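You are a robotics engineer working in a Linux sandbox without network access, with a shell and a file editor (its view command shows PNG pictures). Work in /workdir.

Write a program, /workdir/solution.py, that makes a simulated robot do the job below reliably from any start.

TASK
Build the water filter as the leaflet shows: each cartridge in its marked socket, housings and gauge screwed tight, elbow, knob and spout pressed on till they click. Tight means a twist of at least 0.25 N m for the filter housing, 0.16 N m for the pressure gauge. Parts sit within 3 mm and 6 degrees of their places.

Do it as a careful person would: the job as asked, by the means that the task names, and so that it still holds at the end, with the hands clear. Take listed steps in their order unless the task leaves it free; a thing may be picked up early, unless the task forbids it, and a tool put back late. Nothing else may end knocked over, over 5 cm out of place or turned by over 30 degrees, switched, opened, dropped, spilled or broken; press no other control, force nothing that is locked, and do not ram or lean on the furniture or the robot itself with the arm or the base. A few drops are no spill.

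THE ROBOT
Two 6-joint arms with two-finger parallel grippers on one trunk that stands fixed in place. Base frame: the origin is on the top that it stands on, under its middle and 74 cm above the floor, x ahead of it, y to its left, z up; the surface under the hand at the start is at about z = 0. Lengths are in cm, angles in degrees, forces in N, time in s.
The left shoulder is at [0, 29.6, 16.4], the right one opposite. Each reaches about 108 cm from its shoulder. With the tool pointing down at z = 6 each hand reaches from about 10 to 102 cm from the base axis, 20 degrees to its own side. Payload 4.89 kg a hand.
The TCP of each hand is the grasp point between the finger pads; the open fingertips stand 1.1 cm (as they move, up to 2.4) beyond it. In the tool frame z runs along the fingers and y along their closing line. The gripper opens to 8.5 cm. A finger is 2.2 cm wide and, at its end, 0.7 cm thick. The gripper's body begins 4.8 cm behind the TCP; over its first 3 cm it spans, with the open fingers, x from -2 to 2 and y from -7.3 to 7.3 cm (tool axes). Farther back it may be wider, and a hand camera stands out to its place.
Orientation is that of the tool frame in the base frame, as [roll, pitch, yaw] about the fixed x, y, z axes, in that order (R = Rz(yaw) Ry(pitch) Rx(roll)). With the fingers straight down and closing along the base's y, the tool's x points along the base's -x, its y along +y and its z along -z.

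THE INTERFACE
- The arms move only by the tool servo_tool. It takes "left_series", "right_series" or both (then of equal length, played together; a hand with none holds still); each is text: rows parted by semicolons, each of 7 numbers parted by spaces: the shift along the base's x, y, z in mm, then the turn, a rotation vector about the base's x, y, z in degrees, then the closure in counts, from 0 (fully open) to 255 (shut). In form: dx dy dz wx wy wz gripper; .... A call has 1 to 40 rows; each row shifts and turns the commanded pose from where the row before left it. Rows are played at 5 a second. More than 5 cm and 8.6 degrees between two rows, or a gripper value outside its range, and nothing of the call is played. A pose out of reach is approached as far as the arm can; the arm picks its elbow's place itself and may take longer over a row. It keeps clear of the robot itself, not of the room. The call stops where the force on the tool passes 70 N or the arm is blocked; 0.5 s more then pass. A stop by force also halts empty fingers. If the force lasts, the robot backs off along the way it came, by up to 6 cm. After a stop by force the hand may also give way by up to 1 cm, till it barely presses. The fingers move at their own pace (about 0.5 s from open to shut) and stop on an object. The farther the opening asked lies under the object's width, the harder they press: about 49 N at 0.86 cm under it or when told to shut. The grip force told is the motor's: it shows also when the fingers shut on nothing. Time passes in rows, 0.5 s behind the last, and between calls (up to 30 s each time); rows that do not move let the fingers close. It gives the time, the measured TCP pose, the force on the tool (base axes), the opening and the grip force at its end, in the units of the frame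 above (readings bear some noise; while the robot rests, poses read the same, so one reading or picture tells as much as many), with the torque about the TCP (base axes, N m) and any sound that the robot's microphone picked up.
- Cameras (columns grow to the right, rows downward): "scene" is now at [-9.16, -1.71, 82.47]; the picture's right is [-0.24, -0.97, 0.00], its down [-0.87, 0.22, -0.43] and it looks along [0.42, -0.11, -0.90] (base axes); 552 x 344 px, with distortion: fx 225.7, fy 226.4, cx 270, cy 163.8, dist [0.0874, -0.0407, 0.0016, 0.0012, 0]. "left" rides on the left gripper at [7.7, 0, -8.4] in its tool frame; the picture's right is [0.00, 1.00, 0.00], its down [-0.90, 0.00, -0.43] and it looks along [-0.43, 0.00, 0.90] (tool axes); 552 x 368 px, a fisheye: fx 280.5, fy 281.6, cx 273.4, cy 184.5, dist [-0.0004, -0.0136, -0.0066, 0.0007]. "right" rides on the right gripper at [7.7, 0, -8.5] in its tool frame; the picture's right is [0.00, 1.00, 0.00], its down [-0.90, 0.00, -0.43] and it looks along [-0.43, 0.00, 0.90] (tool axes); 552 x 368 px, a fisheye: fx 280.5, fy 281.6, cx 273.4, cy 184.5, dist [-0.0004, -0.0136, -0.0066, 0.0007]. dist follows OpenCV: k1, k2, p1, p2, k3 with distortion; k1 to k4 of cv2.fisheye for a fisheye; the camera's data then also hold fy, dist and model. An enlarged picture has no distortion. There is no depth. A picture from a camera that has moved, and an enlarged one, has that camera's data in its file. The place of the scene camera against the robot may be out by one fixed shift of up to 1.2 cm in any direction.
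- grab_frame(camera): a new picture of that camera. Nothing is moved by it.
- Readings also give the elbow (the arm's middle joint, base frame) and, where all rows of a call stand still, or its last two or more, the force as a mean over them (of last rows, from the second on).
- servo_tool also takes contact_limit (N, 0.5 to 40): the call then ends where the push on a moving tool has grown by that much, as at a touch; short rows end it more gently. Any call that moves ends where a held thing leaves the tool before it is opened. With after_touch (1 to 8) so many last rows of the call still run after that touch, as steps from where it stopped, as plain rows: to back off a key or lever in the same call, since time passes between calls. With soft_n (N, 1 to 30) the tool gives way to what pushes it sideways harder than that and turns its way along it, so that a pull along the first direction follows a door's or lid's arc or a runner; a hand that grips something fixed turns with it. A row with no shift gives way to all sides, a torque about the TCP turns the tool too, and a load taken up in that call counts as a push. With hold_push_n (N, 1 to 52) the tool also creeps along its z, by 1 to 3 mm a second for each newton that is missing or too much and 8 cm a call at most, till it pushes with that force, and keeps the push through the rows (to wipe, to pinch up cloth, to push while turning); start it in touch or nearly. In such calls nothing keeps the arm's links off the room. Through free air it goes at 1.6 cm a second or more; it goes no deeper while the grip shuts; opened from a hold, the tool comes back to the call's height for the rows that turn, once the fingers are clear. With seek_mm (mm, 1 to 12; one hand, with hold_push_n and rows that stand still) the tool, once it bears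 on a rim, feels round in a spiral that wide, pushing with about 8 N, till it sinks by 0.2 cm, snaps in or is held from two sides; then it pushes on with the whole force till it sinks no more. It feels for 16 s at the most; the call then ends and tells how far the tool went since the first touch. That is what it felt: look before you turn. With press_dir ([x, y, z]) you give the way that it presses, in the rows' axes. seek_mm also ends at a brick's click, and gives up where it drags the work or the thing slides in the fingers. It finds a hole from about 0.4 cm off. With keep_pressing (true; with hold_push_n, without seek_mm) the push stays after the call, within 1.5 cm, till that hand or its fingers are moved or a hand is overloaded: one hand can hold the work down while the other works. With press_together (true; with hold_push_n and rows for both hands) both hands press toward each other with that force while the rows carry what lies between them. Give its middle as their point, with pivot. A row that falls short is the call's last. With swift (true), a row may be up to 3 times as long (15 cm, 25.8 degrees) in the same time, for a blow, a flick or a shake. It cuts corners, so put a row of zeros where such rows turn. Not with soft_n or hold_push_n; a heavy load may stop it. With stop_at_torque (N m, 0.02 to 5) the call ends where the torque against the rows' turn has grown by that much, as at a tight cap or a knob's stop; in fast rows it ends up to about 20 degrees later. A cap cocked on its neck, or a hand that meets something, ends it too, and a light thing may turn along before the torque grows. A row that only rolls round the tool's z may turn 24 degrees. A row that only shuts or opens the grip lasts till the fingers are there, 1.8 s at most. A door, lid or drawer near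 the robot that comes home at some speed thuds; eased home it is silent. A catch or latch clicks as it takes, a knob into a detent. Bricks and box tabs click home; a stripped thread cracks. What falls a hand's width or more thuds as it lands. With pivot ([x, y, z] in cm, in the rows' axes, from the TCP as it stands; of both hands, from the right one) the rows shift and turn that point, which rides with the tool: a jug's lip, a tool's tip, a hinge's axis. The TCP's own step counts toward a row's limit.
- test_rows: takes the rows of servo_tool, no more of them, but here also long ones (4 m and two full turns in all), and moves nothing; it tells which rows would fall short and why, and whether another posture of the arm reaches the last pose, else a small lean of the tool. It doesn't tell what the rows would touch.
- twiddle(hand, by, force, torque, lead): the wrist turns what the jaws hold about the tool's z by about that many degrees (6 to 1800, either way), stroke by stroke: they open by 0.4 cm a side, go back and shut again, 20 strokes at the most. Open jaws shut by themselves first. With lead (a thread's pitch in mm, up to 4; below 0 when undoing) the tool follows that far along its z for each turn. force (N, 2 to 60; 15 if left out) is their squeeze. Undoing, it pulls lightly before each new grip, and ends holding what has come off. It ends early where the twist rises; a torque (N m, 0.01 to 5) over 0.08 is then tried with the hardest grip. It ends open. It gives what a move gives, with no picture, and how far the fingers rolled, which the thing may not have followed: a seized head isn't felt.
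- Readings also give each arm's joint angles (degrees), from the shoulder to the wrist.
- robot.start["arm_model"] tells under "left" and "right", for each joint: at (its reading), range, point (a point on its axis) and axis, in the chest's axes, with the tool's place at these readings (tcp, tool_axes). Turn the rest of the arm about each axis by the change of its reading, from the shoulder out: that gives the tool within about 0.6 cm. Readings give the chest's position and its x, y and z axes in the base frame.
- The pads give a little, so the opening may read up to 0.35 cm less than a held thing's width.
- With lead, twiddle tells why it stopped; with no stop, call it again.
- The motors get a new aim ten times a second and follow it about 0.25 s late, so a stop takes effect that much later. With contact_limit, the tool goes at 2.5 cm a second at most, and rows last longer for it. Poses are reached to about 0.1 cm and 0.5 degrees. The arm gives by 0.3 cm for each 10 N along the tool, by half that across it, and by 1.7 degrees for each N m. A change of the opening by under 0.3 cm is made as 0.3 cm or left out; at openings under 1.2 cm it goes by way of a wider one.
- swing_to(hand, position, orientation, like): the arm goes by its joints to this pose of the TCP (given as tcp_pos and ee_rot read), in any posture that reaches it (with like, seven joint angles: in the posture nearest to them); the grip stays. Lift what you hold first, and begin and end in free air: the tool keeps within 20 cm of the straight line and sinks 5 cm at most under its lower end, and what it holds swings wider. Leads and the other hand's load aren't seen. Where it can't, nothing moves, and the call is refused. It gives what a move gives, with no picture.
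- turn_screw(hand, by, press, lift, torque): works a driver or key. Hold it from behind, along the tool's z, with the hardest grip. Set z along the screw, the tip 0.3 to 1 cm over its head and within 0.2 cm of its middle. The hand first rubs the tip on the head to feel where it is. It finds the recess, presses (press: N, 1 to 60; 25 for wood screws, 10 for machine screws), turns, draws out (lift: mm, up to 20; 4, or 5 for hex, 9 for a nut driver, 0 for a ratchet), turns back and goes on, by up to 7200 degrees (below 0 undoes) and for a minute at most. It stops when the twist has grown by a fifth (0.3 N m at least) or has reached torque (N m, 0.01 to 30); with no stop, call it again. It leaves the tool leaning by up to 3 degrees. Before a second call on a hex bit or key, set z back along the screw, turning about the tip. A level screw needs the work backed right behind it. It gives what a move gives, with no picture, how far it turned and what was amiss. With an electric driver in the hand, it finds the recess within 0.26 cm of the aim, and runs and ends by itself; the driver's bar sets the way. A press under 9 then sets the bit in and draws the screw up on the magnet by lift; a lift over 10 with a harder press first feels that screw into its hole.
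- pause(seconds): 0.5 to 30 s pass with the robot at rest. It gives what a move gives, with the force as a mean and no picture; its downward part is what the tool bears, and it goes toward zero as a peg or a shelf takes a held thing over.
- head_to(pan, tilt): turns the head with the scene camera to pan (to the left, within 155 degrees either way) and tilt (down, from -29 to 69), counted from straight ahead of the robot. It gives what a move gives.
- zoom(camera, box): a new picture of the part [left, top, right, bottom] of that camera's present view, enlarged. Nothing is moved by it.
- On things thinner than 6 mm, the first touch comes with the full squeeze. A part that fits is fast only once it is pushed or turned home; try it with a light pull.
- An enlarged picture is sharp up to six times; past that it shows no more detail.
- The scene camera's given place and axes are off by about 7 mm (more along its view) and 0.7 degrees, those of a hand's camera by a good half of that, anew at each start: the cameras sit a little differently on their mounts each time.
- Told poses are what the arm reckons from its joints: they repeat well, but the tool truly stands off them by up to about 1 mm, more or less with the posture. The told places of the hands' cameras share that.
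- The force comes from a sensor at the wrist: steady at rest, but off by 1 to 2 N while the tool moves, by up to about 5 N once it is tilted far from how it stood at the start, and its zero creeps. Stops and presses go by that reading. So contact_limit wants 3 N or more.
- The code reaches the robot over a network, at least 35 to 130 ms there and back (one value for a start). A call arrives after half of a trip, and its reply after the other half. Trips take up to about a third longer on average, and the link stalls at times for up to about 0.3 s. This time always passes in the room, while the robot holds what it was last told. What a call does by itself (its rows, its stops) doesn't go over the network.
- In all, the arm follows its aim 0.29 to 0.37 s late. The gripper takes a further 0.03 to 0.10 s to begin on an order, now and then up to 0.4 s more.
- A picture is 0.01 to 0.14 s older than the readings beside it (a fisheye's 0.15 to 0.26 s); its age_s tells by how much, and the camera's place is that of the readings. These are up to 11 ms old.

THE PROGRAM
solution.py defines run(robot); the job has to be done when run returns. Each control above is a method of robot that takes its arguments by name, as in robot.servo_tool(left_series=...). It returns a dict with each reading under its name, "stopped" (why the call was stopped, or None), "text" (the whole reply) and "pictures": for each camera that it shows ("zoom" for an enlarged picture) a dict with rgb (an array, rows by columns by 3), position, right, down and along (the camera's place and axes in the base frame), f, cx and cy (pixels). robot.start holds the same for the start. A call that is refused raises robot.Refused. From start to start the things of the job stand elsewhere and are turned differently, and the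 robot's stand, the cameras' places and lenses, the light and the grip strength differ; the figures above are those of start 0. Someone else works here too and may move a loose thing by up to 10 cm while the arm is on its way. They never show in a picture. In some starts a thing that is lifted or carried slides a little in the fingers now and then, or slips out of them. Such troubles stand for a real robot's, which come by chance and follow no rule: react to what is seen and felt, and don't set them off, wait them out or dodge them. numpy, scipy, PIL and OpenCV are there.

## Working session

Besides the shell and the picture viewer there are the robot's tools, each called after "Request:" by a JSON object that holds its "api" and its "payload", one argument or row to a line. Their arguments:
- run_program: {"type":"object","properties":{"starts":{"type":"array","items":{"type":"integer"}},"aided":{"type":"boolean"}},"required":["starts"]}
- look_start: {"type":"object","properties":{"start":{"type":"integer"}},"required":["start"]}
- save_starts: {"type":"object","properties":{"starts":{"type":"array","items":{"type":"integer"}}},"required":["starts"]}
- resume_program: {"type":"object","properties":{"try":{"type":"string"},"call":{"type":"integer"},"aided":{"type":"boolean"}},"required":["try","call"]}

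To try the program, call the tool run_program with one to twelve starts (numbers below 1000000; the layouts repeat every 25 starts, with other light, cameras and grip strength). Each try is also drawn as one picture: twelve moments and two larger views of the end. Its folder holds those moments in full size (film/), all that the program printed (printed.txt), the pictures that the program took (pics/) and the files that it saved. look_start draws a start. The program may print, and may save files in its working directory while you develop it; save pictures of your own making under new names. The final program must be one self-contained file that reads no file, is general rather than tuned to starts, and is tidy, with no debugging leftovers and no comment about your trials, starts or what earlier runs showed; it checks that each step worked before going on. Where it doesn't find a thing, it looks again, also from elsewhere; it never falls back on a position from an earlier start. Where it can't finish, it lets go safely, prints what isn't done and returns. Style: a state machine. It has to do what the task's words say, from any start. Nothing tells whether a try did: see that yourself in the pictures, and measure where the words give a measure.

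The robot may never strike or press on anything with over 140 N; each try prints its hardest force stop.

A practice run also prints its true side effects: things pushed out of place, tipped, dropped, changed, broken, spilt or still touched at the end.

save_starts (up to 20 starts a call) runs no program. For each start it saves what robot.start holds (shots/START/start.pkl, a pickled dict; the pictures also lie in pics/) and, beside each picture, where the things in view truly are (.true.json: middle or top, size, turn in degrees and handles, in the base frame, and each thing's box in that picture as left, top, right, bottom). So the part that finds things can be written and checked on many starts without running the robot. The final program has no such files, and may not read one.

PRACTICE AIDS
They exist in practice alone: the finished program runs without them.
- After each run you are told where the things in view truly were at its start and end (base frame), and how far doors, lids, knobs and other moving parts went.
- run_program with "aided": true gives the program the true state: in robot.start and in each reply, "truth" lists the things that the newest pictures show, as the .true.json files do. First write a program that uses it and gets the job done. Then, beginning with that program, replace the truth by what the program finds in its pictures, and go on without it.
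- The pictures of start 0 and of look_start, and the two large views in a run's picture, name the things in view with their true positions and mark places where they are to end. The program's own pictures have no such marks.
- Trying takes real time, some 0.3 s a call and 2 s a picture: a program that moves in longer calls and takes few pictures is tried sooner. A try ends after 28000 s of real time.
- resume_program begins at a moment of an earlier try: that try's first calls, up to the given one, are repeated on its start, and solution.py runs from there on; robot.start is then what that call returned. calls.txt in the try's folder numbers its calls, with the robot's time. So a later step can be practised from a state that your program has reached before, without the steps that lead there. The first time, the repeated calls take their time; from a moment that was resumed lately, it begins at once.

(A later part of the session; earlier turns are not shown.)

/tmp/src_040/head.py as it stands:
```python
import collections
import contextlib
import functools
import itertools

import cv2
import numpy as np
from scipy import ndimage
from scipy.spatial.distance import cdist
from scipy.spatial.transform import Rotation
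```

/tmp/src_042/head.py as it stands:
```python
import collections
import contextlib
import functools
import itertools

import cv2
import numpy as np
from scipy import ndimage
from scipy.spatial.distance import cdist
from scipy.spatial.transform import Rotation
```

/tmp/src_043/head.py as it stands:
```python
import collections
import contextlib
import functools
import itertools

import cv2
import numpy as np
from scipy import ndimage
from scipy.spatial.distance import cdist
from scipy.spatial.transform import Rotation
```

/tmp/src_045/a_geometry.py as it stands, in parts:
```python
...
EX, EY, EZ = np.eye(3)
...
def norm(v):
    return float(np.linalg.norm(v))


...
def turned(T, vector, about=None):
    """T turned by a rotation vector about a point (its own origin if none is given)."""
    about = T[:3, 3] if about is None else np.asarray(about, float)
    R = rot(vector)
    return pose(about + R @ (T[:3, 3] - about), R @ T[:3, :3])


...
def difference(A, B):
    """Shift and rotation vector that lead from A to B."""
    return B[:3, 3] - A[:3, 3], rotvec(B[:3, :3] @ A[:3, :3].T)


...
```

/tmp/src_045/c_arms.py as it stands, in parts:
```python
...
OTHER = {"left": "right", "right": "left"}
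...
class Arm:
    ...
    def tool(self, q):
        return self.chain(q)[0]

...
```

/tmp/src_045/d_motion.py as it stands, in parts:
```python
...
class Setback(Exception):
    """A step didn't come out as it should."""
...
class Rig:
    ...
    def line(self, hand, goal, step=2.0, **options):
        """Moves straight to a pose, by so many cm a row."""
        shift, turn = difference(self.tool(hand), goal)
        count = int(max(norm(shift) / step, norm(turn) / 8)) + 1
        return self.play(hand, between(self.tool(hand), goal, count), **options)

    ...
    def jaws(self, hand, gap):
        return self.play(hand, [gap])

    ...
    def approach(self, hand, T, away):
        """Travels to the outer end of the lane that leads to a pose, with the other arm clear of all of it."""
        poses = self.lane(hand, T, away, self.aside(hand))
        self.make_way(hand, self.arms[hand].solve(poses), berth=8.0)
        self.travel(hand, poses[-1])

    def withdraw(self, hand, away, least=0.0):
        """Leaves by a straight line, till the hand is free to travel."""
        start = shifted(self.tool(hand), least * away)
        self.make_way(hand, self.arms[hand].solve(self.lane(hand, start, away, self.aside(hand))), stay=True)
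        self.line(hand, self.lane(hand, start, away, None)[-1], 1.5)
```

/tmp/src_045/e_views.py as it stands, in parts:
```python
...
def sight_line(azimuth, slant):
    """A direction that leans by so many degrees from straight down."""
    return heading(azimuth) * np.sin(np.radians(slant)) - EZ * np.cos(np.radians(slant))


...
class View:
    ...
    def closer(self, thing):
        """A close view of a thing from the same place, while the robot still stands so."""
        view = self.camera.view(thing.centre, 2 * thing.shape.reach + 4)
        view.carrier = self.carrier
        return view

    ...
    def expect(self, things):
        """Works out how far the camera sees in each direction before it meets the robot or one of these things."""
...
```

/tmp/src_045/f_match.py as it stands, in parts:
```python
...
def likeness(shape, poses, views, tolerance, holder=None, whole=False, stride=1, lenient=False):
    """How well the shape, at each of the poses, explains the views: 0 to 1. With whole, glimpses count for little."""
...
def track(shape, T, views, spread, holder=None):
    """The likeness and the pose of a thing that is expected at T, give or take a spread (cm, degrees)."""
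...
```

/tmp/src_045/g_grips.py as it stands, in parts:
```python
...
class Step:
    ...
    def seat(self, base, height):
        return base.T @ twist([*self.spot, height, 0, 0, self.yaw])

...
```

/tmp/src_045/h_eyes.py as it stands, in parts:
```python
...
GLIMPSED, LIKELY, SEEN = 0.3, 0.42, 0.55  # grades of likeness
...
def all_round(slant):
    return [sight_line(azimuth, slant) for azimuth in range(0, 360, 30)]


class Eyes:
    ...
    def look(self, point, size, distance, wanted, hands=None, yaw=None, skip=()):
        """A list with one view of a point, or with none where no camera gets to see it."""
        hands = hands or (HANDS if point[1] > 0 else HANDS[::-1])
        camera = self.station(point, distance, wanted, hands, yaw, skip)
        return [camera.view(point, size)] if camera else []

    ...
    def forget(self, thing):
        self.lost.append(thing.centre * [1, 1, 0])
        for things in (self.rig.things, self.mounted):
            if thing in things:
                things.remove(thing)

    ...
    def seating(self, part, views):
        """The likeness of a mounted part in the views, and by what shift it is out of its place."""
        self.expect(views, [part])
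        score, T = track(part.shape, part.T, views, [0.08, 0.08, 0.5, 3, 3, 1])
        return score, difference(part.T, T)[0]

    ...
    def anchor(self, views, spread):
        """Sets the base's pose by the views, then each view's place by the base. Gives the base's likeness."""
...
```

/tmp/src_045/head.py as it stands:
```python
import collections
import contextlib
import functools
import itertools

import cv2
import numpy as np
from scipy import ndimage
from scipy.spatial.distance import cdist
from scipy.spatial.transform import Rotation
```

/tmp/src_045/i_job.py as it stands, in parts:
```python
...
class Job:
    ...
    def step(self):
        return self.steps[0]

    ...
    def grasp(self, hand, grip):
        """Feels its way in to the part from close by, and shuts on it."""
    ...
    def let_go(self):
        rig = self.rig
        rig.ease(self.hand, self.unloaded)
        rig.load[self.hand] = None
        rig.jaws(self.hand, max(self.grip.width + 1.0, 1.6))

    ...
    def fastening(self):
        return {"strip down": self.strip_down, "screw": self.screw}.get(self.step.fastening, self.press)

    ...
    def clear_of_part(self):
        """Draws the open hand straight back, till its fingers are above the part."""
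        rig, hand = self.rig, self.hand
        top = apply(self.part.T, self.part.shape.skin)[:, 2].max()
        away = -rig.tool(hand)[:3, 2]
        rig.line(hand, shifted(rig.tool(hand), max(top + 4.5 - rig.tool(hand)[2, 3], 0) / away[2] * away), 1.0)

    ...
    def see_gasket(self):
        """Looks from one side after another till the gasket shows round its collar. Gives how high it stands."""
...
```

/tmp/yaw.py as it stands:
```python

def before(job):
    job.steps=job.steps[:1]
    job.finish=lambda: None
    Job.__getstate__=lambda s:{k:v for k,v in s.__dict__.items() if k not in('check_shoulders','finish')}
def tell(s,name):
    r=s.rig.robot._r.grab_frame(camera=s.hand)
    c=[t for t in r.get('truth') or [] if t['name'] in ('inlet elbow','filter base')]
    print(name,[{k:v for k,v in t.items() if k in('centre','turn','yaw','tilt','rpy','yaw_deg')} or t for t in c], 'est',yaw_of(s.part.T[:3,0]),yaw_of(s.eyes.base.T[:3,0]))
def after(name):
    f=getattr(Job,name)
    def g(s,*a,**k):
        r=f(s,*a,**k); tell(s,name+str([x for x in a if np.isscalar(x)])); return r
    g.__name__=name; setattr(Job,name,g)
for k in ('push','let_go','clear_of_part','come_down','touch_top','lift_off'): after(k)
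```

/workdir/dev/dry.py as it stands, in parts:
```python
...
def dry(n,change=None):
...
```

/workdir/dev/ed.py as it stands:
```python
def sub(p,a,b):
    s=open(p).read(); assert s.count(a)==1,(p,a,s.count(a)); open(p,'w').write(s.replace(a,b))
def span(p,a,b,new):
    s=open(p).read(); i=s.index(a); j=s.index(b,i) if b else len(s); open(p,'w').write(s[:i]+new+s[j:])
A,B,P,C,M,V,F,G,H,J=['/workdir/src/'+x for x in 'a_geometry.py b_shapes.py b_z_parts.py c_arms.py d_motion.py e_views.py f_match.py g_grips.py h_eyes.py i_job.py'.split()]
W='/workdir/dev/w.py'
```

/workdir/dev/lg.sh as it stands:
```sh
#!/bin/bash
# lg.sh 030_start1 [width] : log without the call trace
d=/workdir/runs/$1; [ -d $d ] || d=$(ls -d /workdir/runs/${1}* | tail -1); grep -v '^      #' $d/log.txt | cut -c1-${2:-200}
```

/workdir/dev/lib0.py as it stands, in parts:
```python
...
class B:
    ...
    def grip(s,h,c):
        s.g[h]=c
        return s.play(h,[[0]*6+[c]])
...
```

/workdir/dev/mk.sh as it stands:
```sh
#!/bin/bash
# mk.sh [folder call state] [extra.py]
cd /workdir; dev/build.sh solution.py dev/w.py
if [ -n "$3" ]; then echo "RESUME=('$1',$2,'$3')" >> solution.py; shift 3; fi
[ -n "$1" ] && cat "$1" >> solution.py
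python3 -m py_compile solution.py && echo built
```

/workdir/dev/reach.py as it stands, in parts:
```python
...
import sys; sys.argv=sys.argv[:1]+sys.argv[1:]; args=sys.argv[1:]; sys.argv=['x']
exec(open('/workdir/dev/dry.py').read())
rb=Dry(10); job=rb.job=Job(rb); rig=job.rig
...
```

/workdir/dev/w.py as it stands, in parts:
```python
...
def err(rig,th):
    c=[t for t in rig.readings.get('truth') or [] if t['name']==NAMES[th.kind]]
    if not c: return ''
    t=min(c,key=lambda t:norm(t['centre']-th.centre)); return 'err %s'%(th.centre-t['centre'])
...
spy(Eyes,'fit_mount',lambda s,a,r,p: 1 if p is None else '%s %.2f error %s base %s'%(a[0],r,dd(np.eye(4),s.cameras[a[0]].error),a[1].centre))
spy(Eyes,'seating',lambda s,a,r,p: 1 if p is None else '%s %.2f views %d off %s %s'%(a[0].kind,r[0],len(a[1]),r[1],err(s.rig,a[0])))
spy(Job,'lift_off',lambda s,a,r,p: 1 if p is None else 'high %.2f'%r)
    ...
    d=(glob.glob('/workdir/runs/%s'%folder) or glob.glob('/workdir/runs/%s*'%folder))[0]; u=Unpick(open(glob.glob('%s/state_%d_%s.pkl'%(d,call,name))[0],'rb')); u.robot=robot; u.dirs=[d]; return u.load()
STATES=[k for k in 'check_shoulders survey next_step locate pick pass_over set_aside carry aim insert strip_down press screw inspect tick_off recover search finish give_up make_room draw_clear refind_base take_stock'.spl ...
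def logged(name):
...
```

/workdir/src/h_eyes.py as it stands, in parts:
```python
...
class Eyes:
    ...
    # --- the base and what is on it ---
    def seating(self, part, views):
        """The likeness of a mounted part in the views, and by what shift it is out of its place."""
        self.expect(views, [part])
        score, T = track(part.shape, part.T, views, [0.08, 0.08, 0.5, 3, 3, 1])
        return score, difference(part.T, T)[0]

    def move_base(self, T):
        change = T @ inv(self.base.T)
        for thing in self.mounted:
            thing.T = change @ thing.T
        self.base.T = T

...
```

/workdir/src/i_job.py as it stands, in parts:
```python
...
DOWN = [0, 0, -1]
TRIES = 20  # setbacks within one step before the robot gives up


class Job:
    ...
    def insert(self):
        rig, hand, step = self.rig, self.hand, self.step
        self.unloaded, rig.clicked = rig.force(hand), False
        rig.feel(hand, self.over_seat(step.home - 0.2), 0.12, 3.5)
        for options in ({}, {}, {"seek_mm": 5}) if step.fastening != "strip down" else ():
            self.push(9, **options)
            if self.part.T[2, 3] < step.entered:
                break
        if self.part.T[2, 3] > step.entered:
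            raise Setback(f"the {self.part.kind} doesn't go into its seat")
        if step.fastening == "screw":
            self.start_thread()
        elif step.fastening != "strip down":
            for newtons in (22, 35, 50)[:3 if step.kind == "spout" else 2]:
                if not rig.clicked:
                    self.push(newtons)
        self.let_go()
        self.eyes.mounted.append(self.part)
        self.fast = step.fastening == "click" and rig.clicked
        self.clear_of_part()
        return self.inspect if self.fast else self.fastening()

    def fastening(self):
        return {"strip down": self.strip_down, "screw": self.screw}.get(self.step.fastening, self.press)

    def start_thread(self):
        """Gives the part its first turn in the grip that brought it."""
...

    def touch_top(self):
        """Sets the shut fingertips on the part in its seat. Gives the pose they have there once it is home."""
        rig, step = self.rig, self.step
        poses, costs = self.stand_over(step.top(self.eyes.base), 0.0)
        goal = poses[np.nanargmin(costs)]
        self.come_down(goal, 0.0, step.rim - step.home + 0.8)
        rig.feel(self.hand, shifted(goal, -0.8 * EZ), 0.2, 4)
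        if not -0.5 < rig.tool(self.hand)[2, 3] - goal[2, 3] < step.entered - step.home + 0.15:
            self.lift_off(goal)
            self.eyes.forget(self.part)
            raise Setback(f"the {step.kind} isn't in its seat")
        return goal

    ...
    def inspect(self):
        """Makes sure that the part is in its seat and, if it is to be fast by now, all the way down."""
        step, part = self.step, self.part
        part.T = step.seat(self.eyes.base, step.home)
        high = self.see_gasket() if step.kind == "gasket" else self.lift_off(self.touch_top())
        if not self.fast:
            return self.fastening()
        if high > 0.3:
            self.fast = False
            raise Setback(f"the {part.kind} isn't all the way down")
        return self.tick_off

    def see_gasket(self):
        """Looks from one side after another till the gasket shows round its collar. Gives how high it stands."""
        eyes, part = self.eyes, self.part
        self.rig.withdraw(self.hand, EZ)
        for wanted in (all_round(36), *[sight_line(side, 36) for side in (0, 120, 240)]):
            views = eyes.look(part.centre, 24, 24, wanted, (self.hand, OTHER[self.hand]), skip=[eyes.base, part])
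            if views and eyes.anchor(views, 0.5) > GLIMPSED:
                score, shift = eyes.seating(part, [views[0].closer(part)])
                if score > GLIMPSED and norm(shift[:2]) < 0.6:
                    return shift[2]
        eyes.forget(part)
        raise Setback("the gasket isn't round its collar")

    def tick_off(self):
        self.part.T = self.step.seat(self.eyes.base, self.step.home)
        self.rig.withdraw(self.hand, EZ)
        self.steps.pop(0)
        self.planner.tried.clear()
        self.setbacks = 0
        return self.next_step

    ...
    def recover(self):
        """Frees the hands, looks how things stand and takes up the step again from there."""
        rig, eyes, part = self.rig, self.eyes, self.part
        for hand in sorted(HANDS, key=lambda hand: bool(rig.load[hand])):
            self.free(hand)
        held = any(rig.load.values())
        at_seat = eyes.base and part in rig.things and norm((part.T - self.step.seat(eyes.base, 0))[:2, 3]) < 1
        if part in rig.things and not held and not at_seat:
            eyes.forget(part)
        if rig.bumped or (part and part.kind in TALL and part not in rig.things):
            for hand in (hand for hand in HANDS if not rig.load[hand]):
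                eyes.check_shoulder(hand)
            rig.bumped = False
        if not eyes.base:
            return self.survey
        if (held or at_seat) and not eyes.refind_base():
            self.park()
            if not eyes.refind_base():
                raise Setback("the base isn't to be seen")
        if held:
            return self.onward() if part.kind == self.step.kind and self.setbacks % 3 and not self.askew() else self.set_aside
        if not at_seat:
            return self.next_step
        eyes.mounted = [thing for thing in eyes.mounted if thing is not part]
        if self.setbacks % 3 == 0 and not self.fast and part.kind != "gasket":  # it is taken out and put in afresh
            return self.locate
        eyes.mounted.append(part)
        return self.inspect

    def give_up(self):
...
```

```bash
cd /workdir; grep -n -A4 '^def turned\|^def difference' src/a_geometry.py; cat > /tmp/e.py <<'E'
exec(open('/workdir/dev/ed.py').read())
span(H,'    def seating(self, part, views):','    def move_base',
'''    def seating(self, part, views):
        """The likeness of a mounted part in the views, and by what shift and turn it is out of its place."""
        self.expect(views, [part])
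        poses = np.array([turned(part.T, spin * EZ) for spin in range(0, 1 if part.shape.round else 360, 2)])
        start = poses[likeness(part.shape, poses, views, 0.25).argmax()]
        score, T = track(part.shape, start, views, [0.08, 0.08, 0.5, 3, 3, 2])
        return score, *difference(part.T, T)

''')
sub(J,'''TRIES = 20  # setbacks within one step before the robot gives up
''','''TRIES = 20  # setbacks within one step before the robot gives up
PUSHES = {"elbow": (14,), "spout": (22, 35, 50)}  # newtons, in the grip that brought the part, where they aren't the usual ones
''')
sub(J,'''            for newtons in (22, 35, 50)[:3 if step.kind == "spout" else 2]:''','''            for newtons in PUSHES.get(step.kind, (22, 35)):''')
sub(J,'''    def fastening(self):
        return {''','''    def fastening(self):
        if self.step.kind == "elbow":
            return self.align
        return {''')
sub(J,'''    def touch_top(self):''','''    def align(self):
        """Turns the part, while it still sits loosely in its seat, till it is seen to point the right way."""
        rig, hand, part = self.rig, self.hand, self.part
        for _ in range(4):
            off = self.see_seated(12)[1][2]
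            part.T = turned(part.T, off * EZ)
            if abs(off) < 2.5:
                return self.press
            if abs(off) > 20:
                break
            goal = part.T @ self.grip.T
            rig.jaws(hand, self.grip.opening)
            rig.approach(hand, goal, -goal[:3, 2])
            self.grasp(hand, self.grip)
            rig.line(hand, turned(rig.tool(hand), -off * EZ, part.T[:3, 3]))
            self.let_go()
            self.clear_of_part()
        self.setbacks += 1
        return self.take_out

    def take_out(self):
        """Treats the part in the seat as a loose one again, to put it in afresh."""
        self.eyes.mounted.remove(self.part)
        return self.locate

    def touch_top(self):''')
sub(J,'''        high = self.see_gasket() if step.kind == "gasket" else''','''        high = self.see_seated(36)[0][2] if step.kind == "gasket" else''')
span(J,'    def see_gasket(self):','    def tick_off',
'''    def see_seated(self, slant):
        """Looks from one side after another till the part shows in its seat. Gives by what shift and turn it is off."""
        eyes, part = self.eyes, self.part
        part.T = self.step.seat(eyes.base, self.step.home)
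        self.rig.withdraw(self.hand, EZ)
        for wanted in (all_round(slant), *[sight_line(side, 36) for side in (0, 120, 240)]):
            views = eyes.look(part.centre, 24, 24, wanted, (self.hand, OTHER[self.hand]), skip=[eyes.base, part])
            if views and eyes.anchor(views, 0.5) > GLIMPSED:
                score, shift, turn = eyes.seating(part, [views[0].closer(part)])
                if score > GLIMPSED and norm(shift[:2]) < 0.6:
                    return shift, turn
        eyes.forget(part)
        raise Setback(f"the {part.kind} isn't in its seat")

''')
sub(J,'''        eyes.mounted = [thing for thing in eyes.mounted if thing is not part]
        if self.setbacks % 3 == 0 and not self.fast and part.kind != "gasket":  # it is taken out and put in afresh
            return self.locate
        eyes.mounted.append(part)
        return self.inspect
''','''        if part not in eyes.mounted:
            eyes.mounted.append(part)
        return self.take_out if self.setbacks % 3 == 0 and not self.fast and part.kind != "gasket" else self.inspect
''')
sub(W,"'%s %.2f views %d off %s %s'%(a[0].kind,r[0],len(a[1]),r[1],err(s.rig,a[0]))","'%s %.2f views %d off %s %s %s'%(a[0].kind,r[0],len(a[1]),r[1],r[2].round(1),err(s.rig,a[0]))")
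sub(W,"insert strip_down press","insert strip_down align take_out press")
E
python3 /tmp/e.py; sed -i "s/for k in ('push','let_go','clear_of_part','come_down','touch_top','lift_off')/for k in ('push','let_go','see_seated','grasp','lift_off')/; s/print(name,\[{k:v for k,v in t.items() if k in('centre','turn','yaw','tilt','rpy','yaw_deg')} or t for t in c\], 'est',yaw_of(s.part.T\[:3,0\]),yaw_of(s.eyes.base.T\[:3,0\]))/print(name,[(t['yaw'],t['tilt'],t['centre'][2]) for t in c])/" /tmp/yaw.py; grep print /tmp/yaw.py; dev/mk.sh 045_start162 773 insert /tmp/yaw.py
```

```text
80:def turned(T, vector, about=None):
81-    """T turned by a rotation vector about a point (its own origin if none is given)."""
82-    about = T[:3, 3] if about is None else np.asarray(about, float)
83-    R = rot(vector)
84-    return pose(about + R @ (T[:3, 3] - about), R @ T[:3, :3])
--
91:def difference(A, B):
92-    """Shift and rotation vector that lead from A to B."""
93-    return B[:3, 3] - A[:3, 3], rotvec(B[:3, :3] @ A[:3, :3].T)
94-
95-
    print(name,[(t['yaw'],t['tilt'],t['centre'][2]) for t in c])
built
```

Request:
{"api": "resume_program", "payload": {
  "try": "045_start162",
  "call": 773,
  "aided": true
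}}

```text
start 162: the program ran to its end; ended at 1650 s after 44 calls; force stops 0; side effects: none; picture: runs/047_start162/film.png
truly, at the start (base frame, cm): filter base middle [35.4, -3.4, 2.7], turned -178.0 degrees; rubber gasket middle [24.4, 26.3, 1.8], turned -87.0 degrees; sediment cartridge middle [54.2, 35.8, 5.0], turned -45.0 degrees; rubber gasket middle [24.8, 17.9, 1.8], turned -87.0 degrees; carbon cartridge middle [44.9, 18.1, 5.0], turned 177.0 degrees; rubber gasket middle [25.3, 9.4, 1.8], turned -87.0 degrees; mineral cartridge middle [36.6, 22.6, 5.0], turned 33.0 degrees; mesh strainer middle [43.3, -27.1, 1.3], turned 131.0 degrees; filter housing middle [8.5, -12.9, 2.9], turned -30.0 degrees; filter housing middle [46.7, -40.1, 2.9], turned -48.0 degrees; filter housing middle [33.2, -27.2, 2.9], turned 96.0 degrees; inlet elbow middle [28.6, -51.8, 0.9], turned -72.0 degrees; pressure gauge middle [18.1, -37.8, 2.5], turned -10.0 degrees; tap knob middle [48.9, -17.5, 1.4], turned 148.0 degrees; swan-neck spout middle [14.7, -19.3, 0.7], turned -35.0 degrees; water filter leaflet middle [66.3, -15.3, 13.3], turned -90.0 degrees
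truly, at the end (base frame, cm): filter base middle [35.4, -3.3, 2.7], turned -178.0 degrees; rubber gasket middle [27.1, -6.5, 3.2], turned -107.0 degrees; sediment cartridge middle [43.9, -5.9, 8.0], turned -176.0 degrees; rubber gasket middle [35.5, -6.1, 3.2], turned -74.0 degrees; carbon cartridge middle [35.6, -6.1, 8.0], turned -48.0 degrees; rubber gasket middle [43.9, -5.9, 3.2], turned -66.0 degrees; mineral cartridge middle [27.2, -6.5, 8.0], turned -113.0 degrees; filter housing middle [35.5, -6.1, 8.8], turned 132.0 degrees; filter housing middle [27.1, -6.4, 8.8], turned 71.0 degrees; filter housing middle [43.9, -5.9, 8.8], turned 41.0 degrees; inlet elbow middle [46.9, 1.4, 5.9], turned 180.0 degrees; pressure gauge middle [18.1, -37.8, 2.5], turned -10.0 degrees; tap knob middle [48.9, -17.5, 1.4], turned 148.0 degrees; swan-neck spout middle [14.7, -19.3, 0.7], turned -35.0 degrees; water filter leaflet middle [66.3, -15.3, 13.3], turned -90.0 degrees; gasket rest middle [25.1, 17.5, 0.8], turned -87.0 degrees
push[9] [(-178.0, 0, 2.7), (174.0, 1, 6.0)]
push[14] [(-178.0, 0, 2.7), (174.0, 1, 6.0)]
let_go[] [(-178.0, 0, 2.7), (173.0, 0, 6.0)]
see_seated[12] [(-178.0, 0, 2.7), (173.0, 0, 6.0)]
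grasp['left'] [(-178.0, 0, 2.7), (172.0, 2, 6.0)]
let_go[] [(-178.0, 0, 2.7), (180.0, 0, 6.0)]
see_seated[12] [(-178.0, 0, 2.7), (180.0, 0, 6.0)]
push[50, 8] [(-178.0, 0, 2.7), (180.0, 1, 5.9)]
lift_off[] [(-178.0, 0, 2.7), (180.0, 0, 5.9)]
end #808 t1650 cpu5 left 0 mem 203
```

```bash
cd /workdir; dev/lg.sh 047_start162 220; grep -E '^ +#(78[6-9]|79[0-9]) ' runs/047_start162/log.txt | cut -c1-170
```

```text
INSERT #773 t1593 cpu2 elbow
    push #775 9 N foot 4.57 (entered 5.50 home 4.50) click False
    push #776 14 N foot 4.56 (entered 5.50 home 4.50) click False
ALIGN #780 t1606 cpu2 elbow
    anchor #783 0.68 moved [0.13 0.03 0.  ] [-0.  -0.   0.2] nudges ['[ 0.01 -0.01 -0.06]'] err [ 0.02  0.04 -0.08]
    seating #784 elbow 0.64 views 1 off [-0.15 -0.05  0.22] [-0.7  0.1 -8.5] err [ 0.02  0.21 -0.03]
    anchor #797 0.68 moved [-0.06 -0.03  0.  ] [-0. -0. -0.] nudges ['[ 0.   -0.   -0.05]'] err [-0.04  0.01 -0.07]
    seating #798 elbow 0.71 views 1 off [-0.15  0.04  0.23] [-0.6  0.2 -2.2] err [ 0.06  0.08 -0.02]
PRESS #798 t1632 cpu5 elbow
    push #803 50 N foot 4.48 (entered 5.50 home 4.50) click True
    lift_off #807 high -0.09
TICK_OFF #807 t1648 cpu5 elbow
NEXT_STEP #808 t1650 cpu5 
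      #786 r n20 [34.06, -80.05, 37.97] [179.8, -0.1, 109.6] F [0.6, -0.3, -0.2] T [0.05, 0.12, -0.01] g 3.57 0.0 
      #787 l n3 [49.74, 1.03, 14.74] [179.9, -21.8, 173.3] F [0.8, 1.8, -0.3] T [-0.29, 0.11, 0.15] g 3.63 0.0 
      #788 l n7 [48.51, 1.12, 11.52] [179.9, -21.9, 173.3] F [0.8, 1.6, 0.3] T [-0.27, 0.07, 0.14] g 3.63 0.1 
      #789 l n7 contac=4 [47.54, 1.29, 9.2] [179.9, -21.9, 173.3] F [0.8, 2.1, 0.4] T [-0.33, 0.07, 0.17] g 3.63 0.0 
      #790 l n11 contac=3.5 [47.12, 1.38, 8.22] [179.9, -21.9, 173.3] F [0.7, 2.3, 0.7] T [-0.36, 0.05, 0.18] g 3.63 0.1 
      #791 l n1 [47.13, 1.39, 8.22] [179.9, -21.9, 173.3] F [0.8, 1.9, 1.1] T [-0.31, 0.06, 0.16] g 2.01 45.7 
      #792 l n2 [47.11, 1.55, 8.23] [-179.9, -21.8, -178.2] F [1.4, 0.1, -0.4] T [-0.36, 0.05, 0.16] g 2.01 46.1 
      #793 l n1 [47.11, 1.54, 8.23] [179.6, -21.9, -178.0] F [0.0, 2.0, -0.6] T [-0.33, 0.0, 0.15] g 3.03 0.0 
      #794 l n5 [48.58, 1.58, 11.96] [179.6, -21.9, -178.0] F [0.6, 1.9, -0.1] T [-0.32, 0.07, 0.13] g 3.03 0.0 
      #795 l n3 [48.57, 1.6, 14.9] [179.6, -21.9, -178.0] F [0.4, 1.6, -0.4] T [-0.27, 0.06, 0.12] g 3.03 0.1 
      #796 l n3 [53.77, 3.93, 19.01] [-169.1, -20.0, 176.1] F [0.7, 1.6, -0.4] T [-0.29, 0.09, 0.11] g 3.03 0.1 
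      #799 l n1 [53.77, 3.92, 19.0] [-169.1, -20.0, 176.1] F [0.2, 1.7, -0.7] T [-0.3, 0.04, 0.13] g 0.0 45.1 
```

```bash
cd /workdir; cat dev/all.sh; grep -n 'seating\|see_gasket' dev/*.py | cut -c1-220; nproc; cat dev/build.sh
```

```text
#!/bin/bash
# all.sh layouts... : dry runs on two cores
cd /workdir; export OMP_NUM_THREADS=1 OPENBLAS_NUM_THREADS=1
printf '%s\n' "$@" | xargs -P 2 -n 1 python3 dev/dry.py
dev/dry.py:60:Eyes.seating=lambda s,*a,**k:(0.8,np.zeros(3))
dev/w.py:38:spy(Eyes,'seating',lambda s,a,r,p: 1 if p is None else '%s %.2f views %d off %s %s %s'%(a[0].kind,r[0],len(a[1]),r[1],r[2].round(1),err(s.rig,a[0])))
2
#!/bin/bash
# build.sh out extra...
cd /workdir; out=$1; shift
cat src/head.py src/[a-i]_*.py "$@" > $out
```

```bash
cd /workdir; python3 - <<'E'
exec(open('/workdir/dev/ed.py').read())
sub('/workdir/dev/dry.py',"Eyes.seating=lambda s,*a,**k:(0.8,np.zeros(3))","OFFS=[12.0]\nEyes.seating=lambda s,p,*a,**k:(0.8,np.zeros(3),EZ*(OFFS.pop() if OFFS and p.kind=='elbow' else 0.0))")
E
timeout 570 dev/all.sh $(seq 0 11) 2>&1 | cut -c1-200
```

```text
0 OK t1326 cpu62 lack []   
1 OK t1385 cpu121 lack [] gas Lt0 ASIDE gas Rt51 gas Lt51 hou Ls0 Rt0 nowatch elb Ls0 Rt22 nowatch  
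2 OK t1410 cpu80 lack [] gas Rt12 ASIDE gas Lt32 ASIDE  
3 OK t1341 cpu73 lack []   
4 OK t1377 cpu67 lack ['board']   
6 OK t1209 cpu52 lack ['board', 'knob', 'strainer']   
5 OK t1337 cpu70 lack ['board']   
8 OK t1370 cpu60 lack ['board']   
7 OK t1364 cpu81 lack ['board'] gas Lt0 ASIDE min Rt0 nowatch  
9 OK t1399 cpu80 lack [] elb Re0 ASIDE  
10 OK t1381 cpu67 lack ['board']   
11 OK t1371 cpu94 lack [] gas Lt0 ASIDE  
```

```bash
cd /workdir; timeout 575 dev/all.sh $(seq 12 24) 2>&1 | cut -c1-200
```

```text
12 OK t1349 cpu66 lack []   
13 OK t1324 cpu84 lack []   
15 OK t1335 cpu63 lack ['board']   
14 OK t1411 cpu177 lack ['board'] gas Lt0 nowatch min Lt0 nowatch hou Rs0 Lt0 nowatch kno Lt0 nowatch spo Rs0 Lt0 nowatch  
16 OK t1438 cpu100 lack [] gas Lt12 ASIDE str Rt0 nowatch elb Ls0 Rt22 nowatch  
17 OK t1339 cpu86 lack [] gas Rt51 str Rt0 nowatch elb Ls41 Rt12 nowatch  
18 OK t1345 cpu146 lack ['board'] min Lt0 nowatch kno Lt0 nowatch spo Rs0 Lt0 nowatch  
19 OK t1340 cpu67 lack ['board']   
21 OK t1383 cpu78 lack ['board']   
20 OK t1346 cpu88 lack [] gas Lt0 ASIDE elb Rs0 Lt22 nowatch  
22 OK t1211 cpu52 lack ['board', 'elbow', 'strainer']   
23 OK t1263 cpu57 lack ['board', 'strainer'] gas Lt0 ASIDE  
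```

```bash
cd /workdir; timeout 400 dev/all.sh 24 2>&1 | cut -c1-200; rm -rf /tmp/src_048; cp -r src /tmp/src_048; dev/mk.sh; df -h /workdir | tail -1; du -sh runs
```

```text
24 OK t1365 cpu93 lack [] sed Rt0 nowatch str Rt0 nowatch elb Ls0 Rt22 nowatch  
built
/dev/vda        252G   12G   70G  15% /
11G	runs
```

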